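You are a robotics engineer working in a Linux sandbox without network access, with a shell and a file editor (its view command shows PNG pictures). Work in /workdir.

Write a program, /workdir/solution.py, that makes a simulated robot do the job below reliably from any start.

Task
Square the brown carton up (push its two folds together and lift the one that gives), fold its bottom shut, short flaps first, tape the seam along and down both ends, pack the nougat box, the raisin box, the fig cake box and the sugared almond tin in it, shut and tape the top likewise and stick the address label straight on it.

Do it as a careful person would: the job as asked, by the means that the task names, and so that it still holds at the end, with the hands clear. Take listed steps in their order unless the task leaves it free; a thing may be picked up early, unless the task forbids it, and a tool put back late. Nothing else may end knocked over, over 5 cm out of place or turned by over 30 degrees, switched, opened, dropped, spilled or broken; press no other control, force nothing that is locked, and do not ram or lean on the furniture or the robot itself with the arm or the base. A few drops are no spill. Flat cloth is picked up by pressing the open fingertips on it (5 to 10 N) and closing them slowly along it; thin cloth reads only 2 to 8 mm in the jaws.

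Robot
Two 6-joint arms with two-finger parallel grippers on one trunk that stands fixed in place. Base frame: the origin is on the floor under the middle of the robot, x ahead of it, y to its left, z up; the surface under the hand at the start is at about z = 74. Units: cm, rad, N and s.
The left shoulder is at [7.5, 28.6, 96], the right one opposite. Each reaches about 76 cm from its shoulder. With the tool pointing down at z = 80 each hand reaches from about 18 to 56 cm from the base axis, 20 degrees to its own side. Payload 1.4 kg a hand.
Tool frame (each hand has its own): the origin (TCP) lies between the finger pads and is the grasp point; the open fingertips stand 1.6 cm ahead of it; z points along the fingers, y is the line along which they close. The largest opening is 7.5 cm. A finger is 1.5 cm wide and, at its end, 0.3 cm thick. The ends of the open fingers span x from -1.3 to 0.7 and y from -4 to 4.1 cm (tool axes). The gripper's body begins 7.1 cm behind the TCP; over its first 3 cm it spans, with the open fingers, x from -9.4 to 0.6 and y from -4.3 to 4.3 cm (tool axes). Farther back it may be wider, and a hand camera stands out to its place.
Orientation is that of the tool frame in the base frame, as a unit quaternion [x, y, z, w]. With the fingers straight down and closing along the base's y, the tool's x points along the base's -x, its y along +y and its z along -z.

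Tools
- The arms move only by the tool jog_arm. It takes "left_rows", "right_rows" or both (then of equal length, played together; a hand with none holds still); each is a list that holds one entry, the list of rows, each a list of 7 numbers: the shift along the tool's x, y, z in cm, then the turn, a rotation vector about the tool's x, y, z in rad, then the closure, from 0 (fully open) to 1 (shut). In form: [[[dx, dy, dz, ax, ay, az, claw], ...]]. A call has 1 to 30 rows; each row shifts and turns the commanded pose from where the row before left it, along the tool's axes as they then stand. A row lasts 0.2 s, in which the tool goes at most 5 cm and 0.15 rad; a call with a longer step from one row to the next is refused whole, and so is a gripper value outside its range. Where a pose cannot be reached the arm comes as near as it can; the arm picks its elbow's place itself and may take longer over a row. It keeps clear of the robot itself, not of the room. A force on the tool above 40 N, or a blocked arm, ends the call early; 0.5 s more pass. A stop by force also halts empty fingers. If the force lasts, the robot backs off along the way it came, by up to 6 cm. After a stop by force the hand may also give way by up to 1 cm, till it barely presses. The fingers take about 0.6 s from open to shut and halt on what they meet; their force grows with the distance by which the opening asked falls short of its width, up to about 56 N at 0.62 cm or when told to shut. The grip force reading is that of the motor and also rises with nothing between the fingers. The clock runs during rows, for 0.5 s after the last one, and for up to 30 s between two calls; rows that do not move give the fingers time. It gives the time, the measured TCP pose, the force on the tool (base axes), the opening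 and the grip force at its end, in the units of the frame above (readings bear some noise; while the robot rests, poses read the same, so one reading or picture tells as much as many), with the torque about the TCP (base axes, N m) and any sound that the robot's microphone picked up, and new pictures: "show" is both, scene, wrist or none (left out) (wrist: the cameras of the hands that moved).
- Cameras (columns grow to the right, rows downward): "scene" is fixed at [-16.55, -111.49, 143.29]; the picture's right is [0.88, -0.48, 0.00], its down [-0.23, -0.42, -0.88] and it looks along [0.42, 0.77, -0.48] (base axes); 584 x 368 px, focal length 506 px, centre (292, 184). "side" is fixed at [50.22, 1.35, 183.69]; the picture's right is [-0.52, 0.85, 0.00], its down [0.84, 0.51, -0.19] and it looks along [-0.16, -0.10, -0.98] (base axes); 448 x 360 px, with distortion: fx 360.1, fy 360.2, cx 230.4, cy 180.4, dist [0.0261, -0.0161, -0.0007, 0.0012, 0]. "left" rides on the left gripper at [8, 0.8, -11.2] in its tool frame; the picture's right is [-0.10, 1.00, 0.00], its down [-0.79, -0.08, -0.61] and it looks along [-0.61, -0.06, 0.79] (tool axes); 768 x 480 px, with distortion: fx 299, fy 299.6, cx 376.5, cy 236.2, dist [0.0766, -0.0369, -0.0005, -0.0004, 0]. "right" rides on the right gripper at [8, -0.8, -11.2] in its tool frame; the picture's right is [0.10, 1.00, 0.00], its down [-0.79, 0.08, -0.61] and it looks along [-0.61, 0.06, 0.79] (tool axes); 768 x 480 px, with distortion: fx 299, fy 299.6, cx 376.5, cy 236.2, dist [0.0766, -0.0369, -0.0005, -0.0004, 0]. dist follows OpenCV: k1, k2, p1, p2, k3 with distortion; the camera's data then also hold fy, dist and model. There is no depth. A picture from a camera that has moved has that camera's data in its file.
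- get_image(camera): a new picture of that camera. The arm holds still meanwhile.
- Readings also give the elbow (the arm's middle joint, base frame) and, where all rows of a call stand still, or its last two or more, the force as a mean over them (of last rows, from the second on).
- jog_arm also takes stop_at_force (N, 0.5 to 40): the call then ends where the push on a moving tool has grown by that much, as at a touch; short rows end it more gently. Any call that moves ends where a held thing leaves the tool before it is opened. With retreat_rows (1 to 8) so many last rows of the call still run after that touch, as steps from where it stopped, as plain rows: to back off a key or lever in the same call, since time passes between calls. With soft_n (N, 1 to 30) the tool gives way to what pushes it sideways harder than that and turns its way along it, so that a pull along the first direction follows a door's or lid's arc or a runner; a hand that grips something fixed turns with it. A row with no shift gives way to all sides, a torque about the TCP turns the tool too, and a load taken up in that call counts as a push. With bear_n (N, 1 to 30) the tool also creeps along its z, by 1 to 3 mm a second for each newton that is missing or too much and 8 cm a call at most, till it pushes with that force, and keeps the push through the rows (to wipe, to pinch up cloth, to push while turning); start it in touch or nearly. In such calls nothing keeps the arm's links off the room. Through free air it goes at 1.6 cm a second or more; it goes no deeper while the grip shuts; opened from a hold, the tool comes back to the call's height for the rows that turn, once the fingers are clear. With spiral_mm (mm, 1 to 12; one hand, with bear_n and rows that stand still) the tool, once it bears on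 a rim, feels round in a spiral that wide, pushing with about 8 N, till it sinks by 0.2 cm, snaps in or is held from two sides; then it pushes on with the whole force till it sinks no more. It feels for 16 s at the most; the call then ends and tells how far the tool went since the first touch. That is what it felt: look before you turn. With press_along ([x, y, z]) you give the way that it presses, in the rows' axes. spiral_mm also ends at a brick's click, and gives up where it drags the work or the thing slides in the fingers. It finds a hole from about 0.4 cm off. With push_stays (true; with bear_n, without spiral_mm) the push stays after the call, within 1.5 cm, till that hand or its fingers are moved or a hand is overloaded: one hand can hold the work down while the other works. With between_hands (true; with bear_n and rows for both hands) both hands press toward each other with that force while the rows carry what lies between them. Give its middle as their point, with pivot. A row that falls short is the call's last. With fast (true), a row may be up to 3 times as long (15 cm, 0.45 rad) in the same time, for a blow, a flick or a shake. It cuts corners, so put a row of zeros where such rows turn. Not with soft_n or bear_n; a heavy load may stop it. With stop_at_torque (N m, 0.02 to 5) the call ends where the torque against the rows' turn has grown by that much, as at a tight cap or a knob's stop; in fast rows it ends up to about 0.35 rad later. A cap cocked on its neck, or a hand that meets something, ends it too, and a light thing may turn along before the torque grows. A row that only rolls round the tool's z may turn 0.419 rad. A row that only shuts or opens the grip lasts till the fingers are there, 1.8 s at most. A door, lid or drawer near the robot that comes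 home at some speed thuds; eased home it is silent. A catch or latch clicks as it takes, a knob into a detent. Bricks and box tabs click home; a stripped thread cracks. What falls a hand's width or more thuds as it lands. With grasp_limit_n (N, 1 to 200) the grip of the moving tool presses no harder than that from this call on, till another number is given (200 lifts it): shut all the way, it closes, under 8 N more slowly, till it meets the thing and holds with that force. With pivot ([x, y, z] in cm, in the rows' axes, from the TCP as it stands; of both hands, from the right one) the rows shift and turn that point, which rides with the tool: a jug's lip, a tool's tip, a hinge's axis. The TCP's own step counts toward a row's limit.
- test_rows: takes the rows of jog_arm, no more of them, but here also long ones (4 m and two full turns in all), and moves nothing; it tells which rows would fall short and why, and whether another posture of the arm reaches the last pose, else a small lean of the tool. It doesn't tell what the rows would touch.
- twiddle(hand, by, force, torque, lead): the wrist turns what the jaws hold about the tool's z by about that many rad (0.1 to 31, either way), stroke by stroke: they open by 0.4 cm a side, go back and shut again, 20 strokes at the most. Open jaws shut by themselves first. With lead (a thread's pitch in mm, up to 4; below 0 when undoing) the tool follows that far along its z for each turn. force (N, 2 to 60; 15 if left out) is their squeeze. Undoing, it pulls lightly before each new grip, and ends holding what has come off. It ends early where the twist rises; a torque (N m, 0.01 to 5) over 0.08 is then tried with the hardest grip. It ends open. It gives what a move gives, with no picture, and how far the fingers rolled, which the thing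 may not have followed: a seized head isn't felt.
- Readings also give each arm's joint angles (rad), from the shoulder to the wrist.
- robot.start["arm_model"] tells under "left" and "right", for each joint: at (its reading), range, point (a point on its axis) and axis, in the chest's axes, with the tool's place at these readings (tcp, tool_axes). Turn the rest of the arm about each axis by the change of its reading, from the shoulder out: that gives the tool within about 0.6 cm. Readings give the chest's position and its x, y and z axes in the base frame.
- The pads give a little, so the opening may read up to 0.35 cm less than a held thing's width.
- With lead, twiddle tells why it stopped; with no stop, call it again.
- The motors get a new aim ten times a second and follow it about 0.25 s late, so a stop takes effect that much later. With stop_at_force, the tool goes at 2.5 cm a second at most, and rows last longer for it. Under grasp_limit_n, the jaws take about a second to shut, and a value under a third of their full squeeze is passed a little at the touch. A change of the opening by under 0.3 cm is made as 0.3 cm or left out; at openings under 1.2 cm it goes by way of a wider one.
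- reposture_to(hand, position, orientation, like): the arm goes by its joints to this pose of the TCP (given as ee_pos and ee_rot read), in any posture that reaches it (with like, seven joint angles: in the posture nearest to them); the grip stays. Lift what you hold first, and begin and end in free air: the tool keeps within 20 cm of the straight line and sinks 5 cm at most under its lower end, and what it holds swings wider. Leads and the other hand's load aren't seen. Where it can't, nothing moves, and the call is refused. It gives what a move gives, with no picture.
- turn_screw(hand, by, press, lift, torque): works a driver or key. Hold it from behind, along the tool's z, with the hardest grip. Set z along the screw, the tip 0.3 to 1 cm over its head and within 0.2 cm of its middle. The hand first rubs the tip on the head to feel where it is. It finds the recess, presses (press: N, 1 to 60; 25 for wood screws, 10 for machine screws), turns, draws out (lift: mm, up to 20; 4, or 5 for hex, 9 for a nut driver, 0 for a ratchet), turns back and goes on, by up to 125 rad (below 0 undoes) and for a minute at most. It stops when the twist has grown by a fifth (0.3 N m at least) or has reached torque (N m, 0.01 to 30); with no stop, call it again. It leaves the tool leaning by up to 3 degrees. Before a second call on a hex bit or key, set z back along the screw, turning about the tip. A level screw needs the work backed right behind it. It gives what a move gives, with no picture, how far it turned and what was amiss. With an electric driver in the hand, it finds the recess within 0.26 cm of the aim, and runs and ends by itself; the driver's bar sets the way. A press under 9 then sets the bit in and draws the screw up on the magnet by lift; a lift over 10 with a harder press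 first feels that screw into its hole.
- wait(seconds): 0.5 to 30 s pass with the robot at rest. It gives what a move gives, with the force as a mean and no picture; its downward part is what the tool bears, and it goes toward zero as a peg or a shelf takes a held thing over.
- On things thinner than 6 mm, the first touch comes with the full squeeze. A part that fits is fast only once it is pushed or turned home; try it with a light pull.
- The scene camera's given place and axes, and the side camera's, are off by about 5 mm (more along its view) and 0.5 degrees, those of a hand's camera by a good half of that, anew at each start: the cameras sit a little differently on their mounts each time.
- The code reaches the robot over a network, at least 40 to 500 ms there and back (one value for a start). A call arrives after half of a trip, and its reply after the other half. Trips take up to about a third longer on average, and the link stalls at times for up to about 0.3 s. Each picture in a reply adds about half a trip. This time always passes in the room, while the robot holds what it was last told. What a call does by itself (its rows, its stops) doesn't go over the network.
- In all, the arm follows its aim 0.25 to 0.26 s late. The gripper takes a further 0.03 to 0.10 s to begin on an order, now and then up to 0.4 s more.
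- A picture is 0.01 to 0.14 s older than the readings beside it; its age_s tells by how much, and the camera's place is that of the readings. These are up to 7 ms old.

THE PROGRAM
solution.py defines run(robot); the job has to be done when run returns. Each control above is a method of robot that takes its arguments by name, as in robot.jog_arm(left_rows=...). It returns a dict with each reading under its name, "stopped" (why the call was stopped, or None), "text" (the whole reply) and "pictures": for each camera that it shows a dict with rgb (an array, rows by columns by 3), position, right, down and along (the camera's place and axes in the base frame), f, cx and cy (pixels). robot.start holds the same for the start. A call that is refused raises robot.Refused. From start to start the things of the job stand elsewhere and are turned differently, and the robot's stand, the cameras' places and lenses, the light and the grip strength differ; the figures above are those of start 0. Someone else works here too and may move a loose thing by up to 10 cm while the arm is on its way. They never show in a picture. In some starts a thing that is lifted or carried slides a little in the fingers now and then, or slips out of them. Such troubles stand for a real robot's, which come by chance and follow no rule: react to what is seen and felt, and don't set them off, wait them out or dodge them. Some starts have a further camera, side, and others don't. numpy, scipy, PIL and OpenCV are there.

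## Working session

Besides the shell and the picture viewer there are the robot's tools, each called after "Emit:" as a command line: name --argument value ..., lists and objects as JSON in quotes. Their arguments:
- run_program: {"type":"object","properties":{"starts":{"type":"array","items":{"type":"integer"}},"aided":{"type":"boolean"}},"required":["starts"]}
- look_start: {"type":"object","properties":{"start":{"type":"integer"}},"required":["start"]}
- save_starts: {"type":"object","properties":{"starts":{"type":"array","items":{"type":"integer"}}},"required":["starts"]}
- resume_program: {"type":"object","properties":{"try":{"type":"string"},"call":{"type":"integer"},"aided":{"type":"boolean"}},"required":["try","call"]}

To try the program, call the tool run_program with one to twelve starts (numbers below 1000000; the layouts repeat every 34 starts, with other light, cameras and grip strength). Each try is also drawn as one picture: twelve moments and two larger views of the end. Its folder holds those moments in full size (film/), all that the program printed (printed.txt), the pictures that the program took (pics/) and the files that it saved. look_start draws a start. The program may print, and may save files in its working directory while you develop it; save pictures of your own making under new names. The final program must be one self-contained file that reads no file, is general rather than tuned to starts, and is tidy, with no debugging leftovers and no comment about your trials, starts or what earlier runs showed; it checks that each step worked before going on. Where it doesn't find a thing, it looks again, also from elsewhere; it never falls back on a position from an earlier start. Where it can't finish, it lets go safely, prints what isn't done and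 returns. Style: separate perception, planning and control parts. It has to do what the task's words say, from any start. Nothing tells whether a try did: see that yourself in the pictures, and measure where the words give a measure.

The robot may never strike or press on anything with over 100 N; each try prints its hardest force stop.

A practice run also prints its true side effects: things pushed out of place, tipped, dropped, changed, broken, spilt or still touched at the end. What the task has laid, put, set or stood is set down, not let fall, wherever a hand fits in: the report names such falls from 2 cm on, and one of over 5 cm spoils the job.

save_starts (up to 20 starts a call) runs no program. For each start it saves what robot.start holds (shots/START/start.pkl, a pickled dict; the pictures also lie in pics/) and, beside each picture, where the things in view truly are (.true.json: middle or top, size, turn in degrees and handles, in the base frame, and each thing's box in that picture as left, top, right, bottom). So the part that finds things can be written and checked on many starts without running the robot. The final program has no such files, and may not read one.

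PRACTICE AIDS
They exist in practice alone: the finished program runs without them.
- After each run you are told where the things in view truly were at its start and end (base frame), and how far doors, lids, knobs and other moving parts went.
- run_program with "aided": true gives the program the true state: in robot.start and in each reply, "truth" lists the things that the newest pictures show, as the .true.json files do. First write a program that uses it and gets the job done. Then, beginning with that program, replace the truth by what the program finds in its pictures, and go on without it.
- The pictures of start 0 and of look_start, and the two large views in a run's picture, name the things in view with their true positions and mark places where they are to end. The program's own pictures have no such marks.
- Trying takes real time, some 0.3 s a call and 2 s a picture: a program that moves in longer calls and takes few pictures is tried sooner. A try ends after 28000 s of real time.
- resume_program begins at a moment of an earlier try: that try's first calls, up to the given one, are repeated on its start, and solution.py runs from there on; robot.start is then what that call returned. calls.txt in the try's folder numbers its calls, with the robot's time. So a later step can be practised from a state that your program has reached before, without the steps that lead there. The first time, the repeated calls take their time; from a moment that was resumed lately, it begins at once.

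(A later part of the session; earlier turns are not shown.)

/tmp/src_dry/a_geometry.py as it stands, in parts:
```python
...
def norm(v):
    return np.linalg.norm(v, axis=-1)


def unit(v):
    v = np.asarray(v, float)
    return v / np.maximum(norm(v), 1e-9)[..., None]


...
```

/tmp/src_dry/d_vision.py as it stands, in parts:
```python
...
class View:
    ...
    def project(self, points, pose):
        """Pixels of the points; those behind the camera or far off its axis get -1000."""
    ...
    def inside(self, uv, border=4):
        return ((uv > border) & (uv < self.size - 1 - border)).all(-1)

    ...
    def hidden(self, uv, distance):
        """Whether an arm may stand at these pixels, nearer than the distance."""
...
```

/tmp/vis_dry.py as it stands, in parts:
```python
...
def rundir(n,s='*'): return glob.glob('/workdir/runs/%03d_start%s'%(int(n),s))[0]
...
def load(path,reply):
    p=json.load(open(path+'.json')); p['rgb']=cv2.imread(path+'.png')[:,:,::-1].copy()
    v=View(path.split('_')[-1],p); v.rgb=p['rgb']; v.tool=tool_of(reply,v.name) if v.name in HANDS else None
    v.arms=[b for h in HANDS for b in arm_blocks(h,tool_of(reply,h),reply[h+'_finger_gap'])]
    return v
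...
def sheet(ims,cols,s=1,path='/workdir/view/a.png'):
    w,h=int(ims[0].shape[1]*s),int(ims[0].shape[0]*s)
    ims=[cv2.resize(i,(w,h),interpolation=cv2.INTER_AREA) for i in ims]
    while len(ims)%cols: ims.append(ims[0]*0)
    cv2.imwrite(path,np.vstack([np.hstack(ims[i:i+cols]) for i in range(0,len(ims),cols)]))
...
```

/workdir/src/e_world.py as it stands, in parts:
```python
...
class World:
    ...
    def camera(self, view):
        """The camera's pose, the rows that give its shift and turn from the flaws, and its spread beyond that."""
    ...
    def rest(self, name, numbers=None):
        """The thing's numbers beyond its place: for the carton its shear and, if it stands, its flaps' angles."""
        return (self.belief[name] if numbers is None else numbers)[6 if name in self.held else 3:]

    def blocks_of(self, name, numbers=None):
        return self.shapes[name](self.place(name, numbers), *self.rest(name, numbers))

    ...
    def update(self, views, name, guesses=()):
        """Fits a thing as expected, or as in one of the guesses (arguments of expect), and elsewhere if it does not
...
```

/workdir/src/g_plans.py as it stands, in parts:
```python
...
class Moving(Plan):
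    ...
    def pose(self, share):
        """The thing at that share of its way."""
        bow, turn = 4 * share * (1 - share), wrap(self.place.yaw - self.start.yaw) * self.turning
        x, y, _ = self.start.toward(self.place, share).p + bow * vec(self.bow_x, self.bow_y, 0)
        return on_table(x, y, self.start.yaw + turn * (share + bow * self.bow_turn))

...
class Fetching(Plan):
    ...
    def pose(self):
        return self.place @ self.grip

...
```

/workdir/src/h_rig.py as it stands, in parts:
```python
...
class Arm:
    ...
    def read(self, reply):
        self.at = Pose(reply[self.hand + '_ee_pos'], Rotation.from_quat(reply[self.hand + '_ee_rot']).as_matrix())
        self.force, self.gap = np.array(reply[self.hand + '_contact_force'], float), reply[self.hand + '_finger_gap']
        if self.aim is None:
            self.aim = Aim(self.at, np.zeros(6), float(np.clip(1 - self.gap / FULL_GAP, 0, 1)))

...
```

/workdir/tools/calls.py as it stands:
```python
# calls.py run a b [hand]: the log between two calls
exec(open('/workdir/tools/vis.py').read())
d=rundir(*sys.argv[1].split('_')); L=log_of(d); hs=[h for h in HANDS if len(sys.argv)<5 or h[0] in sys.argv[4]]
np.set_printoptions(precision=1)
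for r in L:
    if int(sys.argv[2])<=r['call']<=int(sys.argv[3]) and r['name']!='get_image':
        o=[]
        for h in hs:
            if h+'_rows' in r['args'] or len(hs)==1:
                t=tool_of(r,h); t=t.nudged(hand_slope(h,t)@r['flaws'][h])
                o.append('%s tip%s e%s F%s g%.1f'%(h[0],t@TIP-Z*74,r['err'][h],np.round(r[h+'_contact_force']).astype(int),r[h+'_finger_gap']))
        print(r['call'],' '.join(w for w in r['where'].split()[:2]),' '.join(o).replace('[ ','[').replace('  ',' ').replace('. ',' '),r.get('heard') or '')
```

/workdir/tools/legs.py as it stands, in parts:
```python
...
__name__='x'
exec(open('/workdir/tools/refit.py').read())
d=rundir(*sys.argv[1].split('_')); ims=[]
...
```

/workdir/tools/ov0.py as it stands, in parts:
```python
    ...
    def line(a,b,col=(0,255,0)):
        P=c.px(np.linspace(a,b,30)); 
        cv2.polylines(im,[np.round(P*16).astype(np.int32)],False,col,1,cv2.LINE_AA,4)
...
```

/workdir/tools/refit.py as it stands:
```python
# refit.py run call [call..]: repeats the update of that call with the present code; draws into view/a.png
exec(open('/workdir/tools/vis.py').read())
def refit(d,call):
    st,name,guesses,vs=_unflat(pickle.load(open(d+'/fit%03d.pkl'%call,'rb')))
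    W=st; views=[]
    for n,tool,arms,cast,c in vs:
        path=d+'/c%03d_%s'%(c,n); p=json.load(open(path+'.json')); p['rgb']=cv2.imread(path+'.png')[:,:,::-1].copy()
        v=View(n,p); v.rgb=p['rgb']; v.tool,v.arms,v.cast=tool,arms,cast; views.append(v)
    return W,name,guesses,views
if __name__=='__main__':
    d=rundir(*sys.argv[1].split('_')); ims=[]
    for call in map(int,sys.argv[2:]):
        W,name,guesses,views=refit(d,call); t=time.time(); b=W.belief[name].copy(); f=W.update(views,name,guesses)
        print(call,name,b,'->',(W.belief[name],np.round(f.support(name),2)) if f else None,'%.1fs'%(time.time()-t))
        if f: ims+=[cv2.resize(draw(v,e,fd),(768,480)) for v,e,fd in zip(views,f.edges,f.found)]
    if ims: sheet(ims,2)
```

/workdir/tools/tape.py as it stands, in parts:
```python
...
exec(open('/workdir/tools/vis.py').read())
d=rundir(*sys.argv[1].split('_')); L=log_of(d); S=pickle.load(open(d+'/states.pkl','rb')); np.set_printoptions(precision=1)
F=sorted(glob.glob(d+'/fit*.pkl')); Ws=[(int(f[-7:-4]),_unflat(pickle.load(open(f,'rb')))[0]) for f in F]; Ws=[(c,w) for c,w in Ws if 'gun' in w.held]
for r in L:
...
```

```bash
cd /workdir && python3 tools/calls.py 119_60 27 40 l | cut -c1-150; tail -22 runs/119_start60/trace.txt | cut -c1-170; cat src/d_vision.py | sed -n 1,110p
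```

```text
27 approach:2222 take:2500 l tip[37.2 12.4 10.4] e[-0.1 0.1 0 ] F[2 0 0] g7.5 
28 approach:2222 take:2500 l tip[36.9 12.6 10.1] e[0.2 -0.1 0.3] F[1 -1 0] g7.5 
29 approach:2222 take:2500 l tip[36.9 12.6 10.1] e[0.2 -0.1 0.3] F[1 -1 0] g7.5 
30 take:2501 take_goods:2535 l tip[37.1 12.5 6.1] e[0.1 0 -0 ] F[0 0 1] g7.5 
31 take:2502 take_goods:2535 l tip[37 12.5 3.4] e[0.1 0 -0 ] F[-1 1 1] g7.5 
32 take:2503 take_goods:2535 l tip[37 12.6 3.3] e[0.1 -0.1 0.1] F[0 0 0] g5.0 
33 take:2507 take_goods:2535 l tip[37.2 12.5 11.2] e[-0.1 0  0.2] F[0 -1 -2] g5.0 
34 set_down:2524 park:2546 l tip[29.9 50.3 10.5] e[0 0 0.] F[0 -1 -1] g4.4 
35 back_off:2186 insist:2168 l tip[30 50.4 11.3] e[-0.1 -0.1 -0.3] F[2 1 0] g2.5 
36 back_off:2187 insist:2168 l tip[30 50.4 11.3] e[-0.1 -0.1 -0.3] F[0 0 0] g0.0 
37 back_off:2198 insist:2168 l tip[30.1 50.1 19.2] e[-0  0.1 0.1] F[0 0 0] g0.0 
38 seek:2116 insist:2169 l tip[27.9 30.2 27 ] e[0.1 -0.2 -0 ] F[1 0 0] g7.5 
39 seek:2116 insist:2169 l tip[27.9 30 27 ] e[0.1 -0  0 ] F[-1 0 1] g7.5 
40 seek:2116 insist:2169 l tip[27.9 30 26.9] e[0.1 -0  0.1] F[-1 0 1] g7.5 
#22 find feeder [50.7 15.4 1.3] TRUE [50.7 15.3 81.5] y-89.0 t0 2s
#22 find nougat box [48.9 30 -92 ] TRUE [48.4 29.7 75.2] y-92.0 t0 1s
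#22 find fig cake box [33.9 21.8 -76 ] TRUE [33.7 21.7 75.5] y-76.0 t0 1s
#22 find raisin box [35.6 39.2 43.2] TRUE [35.5 38.8 75.8] y-137.0 t0 1s
#22 find sugared almond tin [37.1 12.3 -0 ] TRUE [36.9 12.4 76.9] y93.0 t0 0s
#22 == mark 1 sim 36 real 84
#22 >> clear the work area
#26 see sugared almond tin lss [37.1 12.3 -0 ] -> [37.1 12.5 0 ] 18 0.50 TRUE [36.9 12.4 76.9] y93.0 t0 0s
#34 !! stopped in row 14 (left hand): the held thing left the tool; the commanded pose is now the measured one set_down:2524 park:2546 insist:2164
#34 TROUBLE stopped in row 14 (left hand): the held thing left the tool; the commanded pose is now the measured one set_down:2524 park:2546 insist:2164 TRUE [37.9 -11.4 7
#34 RETRY after None
#45 see carton lrss [37.9 -11.4 7.6] -> [38 -11.5 7.3] 202 0.77 TRUE [37.9 -11.4 74.6] z-axis 8/-0 sh 88 T[nan 0 -0 nan] B[0 0 -0 nan] 0s
#51 see sugared almond tin lrss [30 50.4 29.9] -> NONE TRUE [36 51.7 76.6] y111.0 t89 1s
#57 see sugared almond tin lrss [30 50.4 29.9] -> NONE TRUE [36 51.7 76.6] y111.0 t89 1s
#63 see sugared almond tin lrss [30 50.4 29.9] -> NONE TRUE [36 51.7 76.6] y111.0 t89 1s
#69 see sugared almond tin lrss [30 50.4 29.9] -> NONE TRUE [36 51.7 76.6] y111.0 t89 1s
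#75 see sugared almond tin lrss [30 50.4 29.9] -> NONE TRUE [36 51.7 76.6] y111.0 t89 1s
#81 see sugared almond tin lrss [30 50.4 29.9] -> NONE TRUE [36 51.7 76.6] y111.0 t89 0s
#87 see sugared almond tin lrss [30 50.4 29.9] -> NONE TRUE [36 51.7 76.6] y111.0 t89 1s
#93 see sugared almond tin lrss [30 50.4 29.9] -> NONE TRUE [36 51.7 76.6] y111.0 t89 1s
#93 END 1 clear the work area Trouble('the sugared almond tin is not to be seen') run:2966 clear:2553 insist:2171 seek:2119
#93 == mark end sim 134 real 212


# ======================================================================================================================
# Perception: pictures, and shapes fitted to their edges
# ======================================================================================================================
TABLE_TINT = vec(0.155, 0.25, 5.1)
PAINTS = {
    'brown': lambda a, b, v: (ramp(a + b, 0.48, 0.68), ramp(b - 1.3 * a, -0.2, -0.08), ramp(a, 0.1, 0.2)),
    'tape': lambda a, b, v: (ramp(b, 0.6, 0.8), ramp(a, 0.33, 0.43), ramp(v, 3.4, 3.8)),
    'reel': lambda a, b, v: (ramp(a + b, 0.9, 1.25), ramp(a, 0.3, 0.42)),
    'red': lambda a, b, v: (ramp(a - b, 0.2, 0.55), ramp(b, -0.15, 0.0)),
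    'purple': lambda a, b, v: (ramp(a - b, 0.1, 0.5), ramp(b, 0.1, -0.15)),
    'green': lambda a, b, v: (ramp(b - a, 0.2, 0.5), ramp(a, 0.12, -0.1)),
    'gold': lambda a, b, v: (ramp(b - a, 0.25, 0.55), ramp(a, 0.05, 0.15), ramp(a, 0.44, 0.36)),
    'tin': lambda a, b, v: (np.maximum(np.prod(PAINTS['gold'](a, b, v), 0), ramp(b, 0.0, -0.25) * ramp(a, 0.12, -0.05)),),
    'white': lambda a, b, v: (ramp(v, 4.4, 5.1), ramp(a + b, 0.36, 0.22)),
    'paper': lambda a, b, v: (ramp(v, 4.4, 4.9), ramp(a + b, 0.38, 0.28), ramp(a + b, 0.05, 0.15)),
    'wood': lambda a, b, v: (ramp(v, 4.2, 4.7), ramp(a + b, 0.68, 0.5), ramp(a + b, 0.24, 0.34)),
    'dark': lambda a, b, v: (ramp(v, 4.75, 4.25), ramp(abs(a) + abs(b), 0.5, 0.3)),
}
PRINTED = ('red', 'purple', 'green', 'tin', 'white')


class View:
    """A picture with its camera's model and given pose, and the colours in it."""

    def __init__(self, name, picture):
        self.name = name
        u, _, vt = np.linalg.svd(np.column_stack([picture['right'], picture['down'], picture['along']]))
        self.pose = Pose(picture['position'], u @ vt)
        self.f = vec(picture['f'], picture.get('fy', picture['f']))
        self.c = vec(picture['cx'], picture['cy'])
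        self.dist = np.array(picture.get('dist', np.zeros(5)), float)
        log = np.log(cv2.GaussianBlur(np.asarray(picture['rgb'], np.float32), (0, 0), 0.8) + 4)
        self.tint = np.dstack([log[..., 0] - log[..., 1], log[..., 1] - log[..., 2], log.mean(2)])
        self.size = vec(*log.shape[1::-1])
        self.cast, self.paints, self.arms, self.arm_depth = np.zeros(3), {}, [], None

    def project(self, points, pose):
        """Pixels of the points; those behind the camera or far off its axis get -1000."""
        c = (points - pose.p) @ pose.R
        n = c[..., :2] / np.maximum(c[..., 2:], 1e-6)
        bad = (c[..., 2] < 1.0) | ((n ** 2).sum(-1) > 2.4)
        n[bad] = 0
        k1, k2, p1, p2, k3 = self.dist
        x, y = n[..., 0], n[..., 1]
        r2 = x * x + y * y
        gain = 1 + r2 * (k1 + r2 * (k2 + r2 * k3))
        uv = np.stack([x * gain + 2 * p1 * x * y + p2 * (r2 + 2 * x * x),
                       y * gain + p1 * (r2 + 2 * y * y) + 2 * p2 * x * y], -1) * self.f + self.c
        uv[bad] = -1000
        return uv

    def rays(self, uv, pose):
        K = np.array([[self.f[0], 0, self.c[0]], [0, self.f[1], self.c[1]], [0, 0, 1]])
        n = cv2.undistortPoints(np.array(uv, float).reshape(-1, 1, 2), K, self.dist).reshape(-1, 2)
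        return unit(np.c_[n, np.ones(len(n))] @ pose.R.T)

    def inside(self, uv, border=4):
        return ((uv > border) & (uv < self.size - 1 - border)).all(-1)

    def paint(self, name):
        """How surely each pixel has that colour, from 0 to 1; print on it is filled in."""
        if name not in self.paints:
            share = np.minimum.reduce(PAINTS[name](*np.moveaxis(self.tint - self.cast, 2, 0))).astype(np.float32)
            if name in PRINTED:
                share = cv2.morphologyEx(share, cv2.MORPH_CLOSE, np.ones((7, 7) if self.name in HANDS else (3, 3), np.uint8))
            self.paints[name] = share
        return self.paints[name]

    def hidden(self, uv, distance):
        """Whether an arm may stand at these pixels, nearer than the distance."""
        cell = 6
        if self.arm_depth is None:
            grid = np.stack(np.meshgrid(*(np.arange(cell / 2, n + cell, cell) for n in self.size)), -1)
            ahead = self.pose.p + self.rays(grid, self.pose)
            depth = np.min([np.full(len(ahead), np.inf)] + [block.entry(self.pose.p, ahead) for block in self.arms], 0)
            self.arm_depth = ndimage.minimum_filter(depth.reshape(grid.shape[:2]), 2)
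        at = (np.clip(uv, 0, self.size - 1) / cell).astype(int)
        return self.arm_depth[at[..., 1], at[..., 0]] < distance


def pick(image, uv):
    """The image's values at the pixels."""
    flat = uv.reshape(-1, 2).astype(np.float32)
    rows = np.resize(flat, (len(flat) // 1024 + 1, 1024, 2))
    values = cv2.remap(image, rows, None, cv2.INTER_LINEAR, borderMode=cv2.BORDER_REPLICATE)
    return values.reshape(-1, *image.shape[2:])[:len(flat)].reshape(*uv.shape[:-1], *image.shape[2:])


class Outline:
    """Short pieces of the painted blocks' edges that show from an eye; the outer ones have another colour beyond them."""

    def __init__(self, blocks, eye):
        pieces = [(i, *piece) for i, block in enumerate(blocks) if block.paint for piece in self.pieces(block, eye)]
        self.owner, self.ends, outer = (np.array(column) for column in zip(*pieces))
        ends = self.place(blocks)
        middle = ends.mean(1)
        across = unit(np.cross(ends[:, 1] - ends[:, 0], middle - eye))
        centres = np.array([block.pose.p for block in blocks])[self.owner]
        outward = across * np.sign(((middle - centres) * across).sum(1))[:, None]
        distance = norm(middle - eye)
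        shown = np.min([block.entry(eye, middle) for block in blocks], 0) > 1 - 0.25 / distance
        paints = np.array([block.paint or '' for block in blocks])[self.owner]
        beyond = middle + outward * (0.2 + 0.004 * distance[:, None])
        for block in blocks:
            outer &= (paints != block.paint) | np.isinf(block.entry(eye, beyond))
        self.owner, self.ends, self.outer, self.outward, self.paints = (
            column[shown] for column in (self.owner, self.ends, outer, outward, paints))
```

View /workdir/runs/119_start60/film.png

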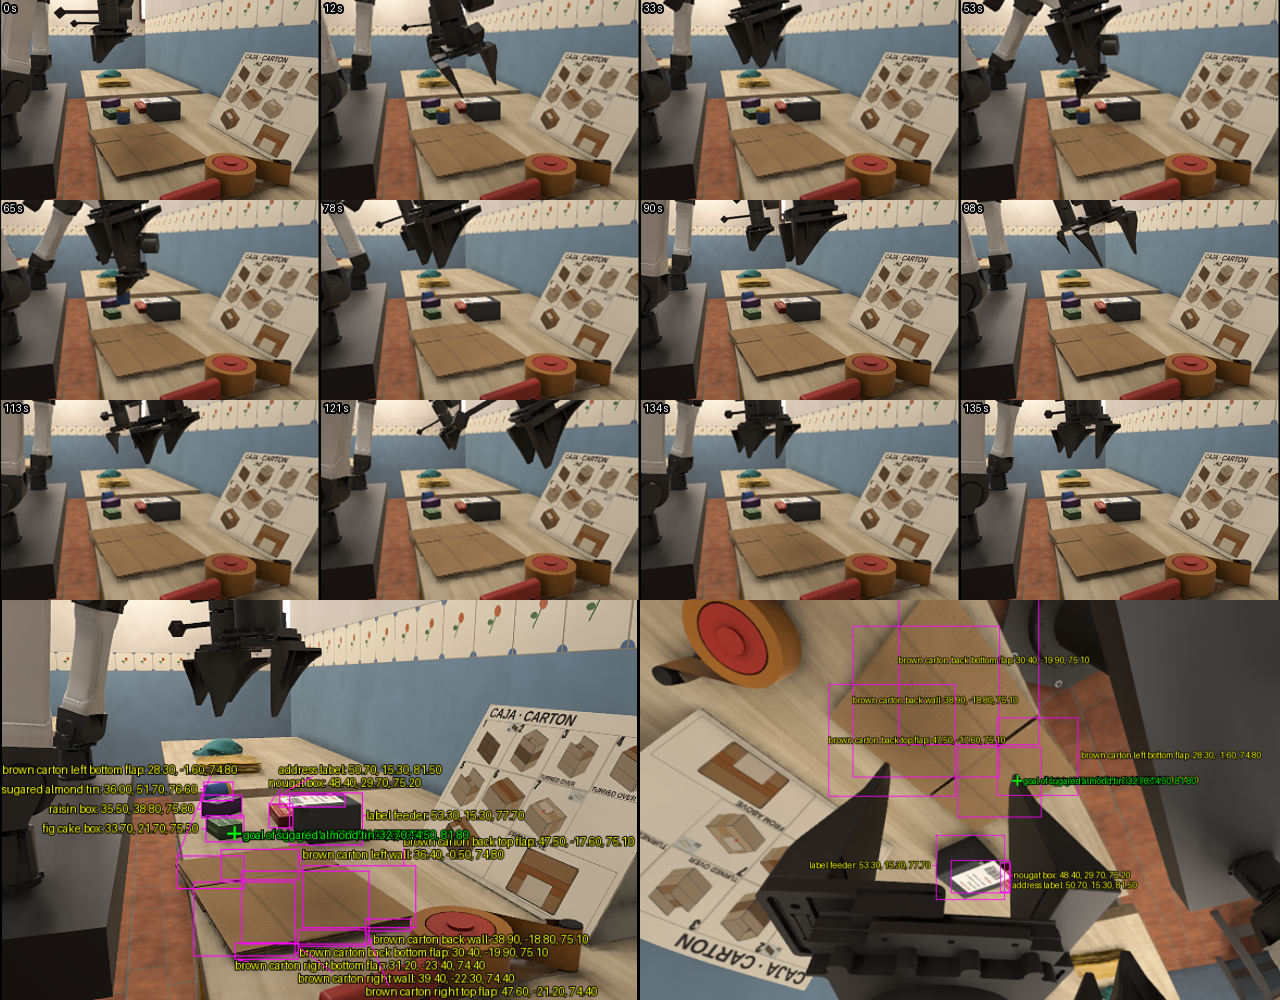

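```bash
cd /workdir && cat > tools/ends.py <<'EOF'
# ends.py RUN.. : both end walls after each taping, rectified, best view over the following looks
__name__='x'
exec(open('/workdir/tools/refit.py').read())
ims=[]
for a in sys.argv[1:]:
    d=rundir(*a.split('_')); S=pickle.load(open(d+'/states.pkl','rb')); fits=sorted(int(f.split('fit')[-1][:-4]) for f in glob.glob(d+'/fit*.pkl'))
    for lo,hi,tag in (('11','13','B'),('14','20','B2'),('25','end','T')):
        if lo not in S: continue
        best={}
        for call in [c for c in fits if S[lo]['call']-1<=c<=S.get(hi,S['end'])['call']]:
            W,name,guesses,views=refit(d,call)
            if name!='carton' or not W.update(views,name,guesses) or len(W.rest('carton'))<5: continue
            B=W.blocks_of('carton')
            for i in (0,6):
                wall=B[i]
                for v in views:
                    cam=W.camera(v)[0]; n=wall.pose.R[:,0]; c=unit(cam.p-wall.pose.p)@n
                    u,w=np.meshgrid(np.arange(-80,80)/12,np.arange(66,-66,-1)/12); P=wall.pose@np.stack([0*u+0.18,u,w],-1); uv=v.project(P.reshape(-1,3),cam)
                    s=c*v.inside(uv).mean()**2*(1-v.hidden(uv,norm(P.reshape(-1,3)-cam.p)).mean())**2/norm(cam.p-wall.pose.p)
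                    if c>0.08 and s>best.get(i,(1e-4,))[0]: best[i]=s,cv2.remap(v.rgb[:,:,::-1].copy(),uv.reshape(*u.shape,2).astype(np.float32),None,cv2.INTER_CUBIC)
        for i in (0,6):
            im=best[i][1] if i in best else np.zeros((132,160,3),np.uint8); im=np.clip(im*(110/max(im.mean(),1)),0,255).astype(np.uint8)
            for z in range(-5,6): cv2.line(im,(0,66+12*z),(8 if z%5 else 24,66+12*z),(255,255,255))
            cv2.putText(im,'%s %s%d'%(a.split('_')[1],tag,i),(30,12),0,.45,(0,255,255),1); ims.append(im)
    while len(ims)%6: ims.append(ims[0]*0)
sheet(ims,6)
EOF
time python3 tools/ends.py 119_88 119_78 119_50 119_36; python3 tools/tape.py 119_88 822 842 | cut -c1-130
```

```text
822 tape c[44.1 -2.1] y10 tip-0.0 roller[14.4 -0.3 3.3] fl[90 89.] gun[-0.2 0.3 -0.3] s36 F[-2 1 -4] l9.5 
823 tape c[44.1 -2.1] y10 tip-0.0 roller[14.4 -0.3 3.3] fl[90 89.] gun[-0.2 0.3 -0.3] s36 F[-3 -1 -4] l9.6 
824 y_far_leg c[44.1 -2.1] y10 tip-0.0 roller[14.4 -0.1 1 ] fl[90 89.] gun[-0.2 0.4 -0.4] s27 F[-2 0 -4] l9.6 
825 y_far_leg c[44.1 -2.1] y10 tip-0.0 roller[14.4 -0.1 -3.1] fl[90 89.] gun[-0.2 0.4 -0.3] s18 F[-4 0 -4] l9.6 
826 lay_leg c[44.1 -2.1] y10 tip-0.0 roller[13 -0.3 -4.6] fl[90 89.] gun[-0.3 0.3 -0.4] s11 F[1 0 -4] l9.6 
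827 lay_leg c[44.1 -2.1] y10 tip-0.0 roller[12.9 -0.2 -4.9] fl[90 89.] gun[-0.2 0.2 -0.2] s10 F[2 0 -4] l9.6 
828 lay_leg c[44.1 -2.1] y10 tip-0.0 roller[12.9 -0.2 -4.9] fl[90 89.] gun[-0.2 0.2 -0.3] s10 F[2 1 -5] l9.6 
829 lay_leg c[44.1 -2.1] y10 tip0.0 roller[12.5 0.1 -3.4] fl[90 89.] gun[0.1 -0.1 -0.2] s10 F[6 1 -5] l9.6 rip
830 lay_leg c[44.1 -2.1] y10 tip0.0 roller[12.5 0 -3.6] fl[90 89.] gun[0.1 -0.1 -0.2] s10 F[4 2 -5] l9.6 
831 lay_leg c[44.1 -2.1] y10 tip-0.0 roller[12.6 -0.1 -2.7] fl[90 89.] gun[-0 -0.1 -0.3] s11 F[3 0 -4] l9.6 
832 lay_leg c[44.1 -2.1] y10 tip-0.0 roller[12.6 -0.1 -2 ] fl[90 89.] gun[0.1 -0.1 -0.3] s16 F[3 0 -5] l9.6 
833 y_far_leg c[44.1 -2.1] y10 tip-0.0 roller[14.3 -0.2 1.3] fl[90 89.] gun[-0.1 -0.1 -0.2] s28 F[2 0 -4] l9.6 
834 y_far_leg c[44.1 -2.1] y10 tip-0.0 roller[13.1 -0.2 0.5] fl[90 89.] gun[-0.1 -0.1 -0.3] s28 F[2 0 -5] l9.6 
839 y_far_leg c[44.1 -2.1] y10 tip-0.1 roller[12.2 0.4 1.4] fl[90 89.] gun[-0.1 -0.2 -0.3] s30 F[3 0 -4] l9.6 
840 y_far_leg c[44.1 -2.1] y10 tip-0.1 roller[10.7 0.3 2.1] fl[90 89.] gun[-0 -0.1 -0.1] s32 F[3 0 -4] l9.6 
841 lay_seam c[44.1 -2.1] y10 tip-0.1 roller[10.4 0.4 1.7] fl[90 90.] gun[-0 -0.1 0.1] s30 F[1 0 0] l9.6 rip
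842 lay_seam c[44.1 -2.1] y10 tip-0.1 roller[7.6 0.5 1.6] fl[90 90.] gun[-0.1 -0.1 0.1] s25 F[1 0 2] l9.6 rip
real	0m27.943s
user	0m25.810s
sys	0m0.508s
```

```bash
cd /workdir && wc -l src/*.py
```

```text
   158 src/a_geometry.py
   105 src/b_arms.py
    84 src/c_shapes.py
   252 src/d_vision.py
   306 src/e_world.py
   143 src/f_room.py
   751 src/g_plans.py
   277 src/h_rig.py
    65 src/i_eyes.py
   606 src/j_skills.py
    61 src/k_job.py
  2808 total
```

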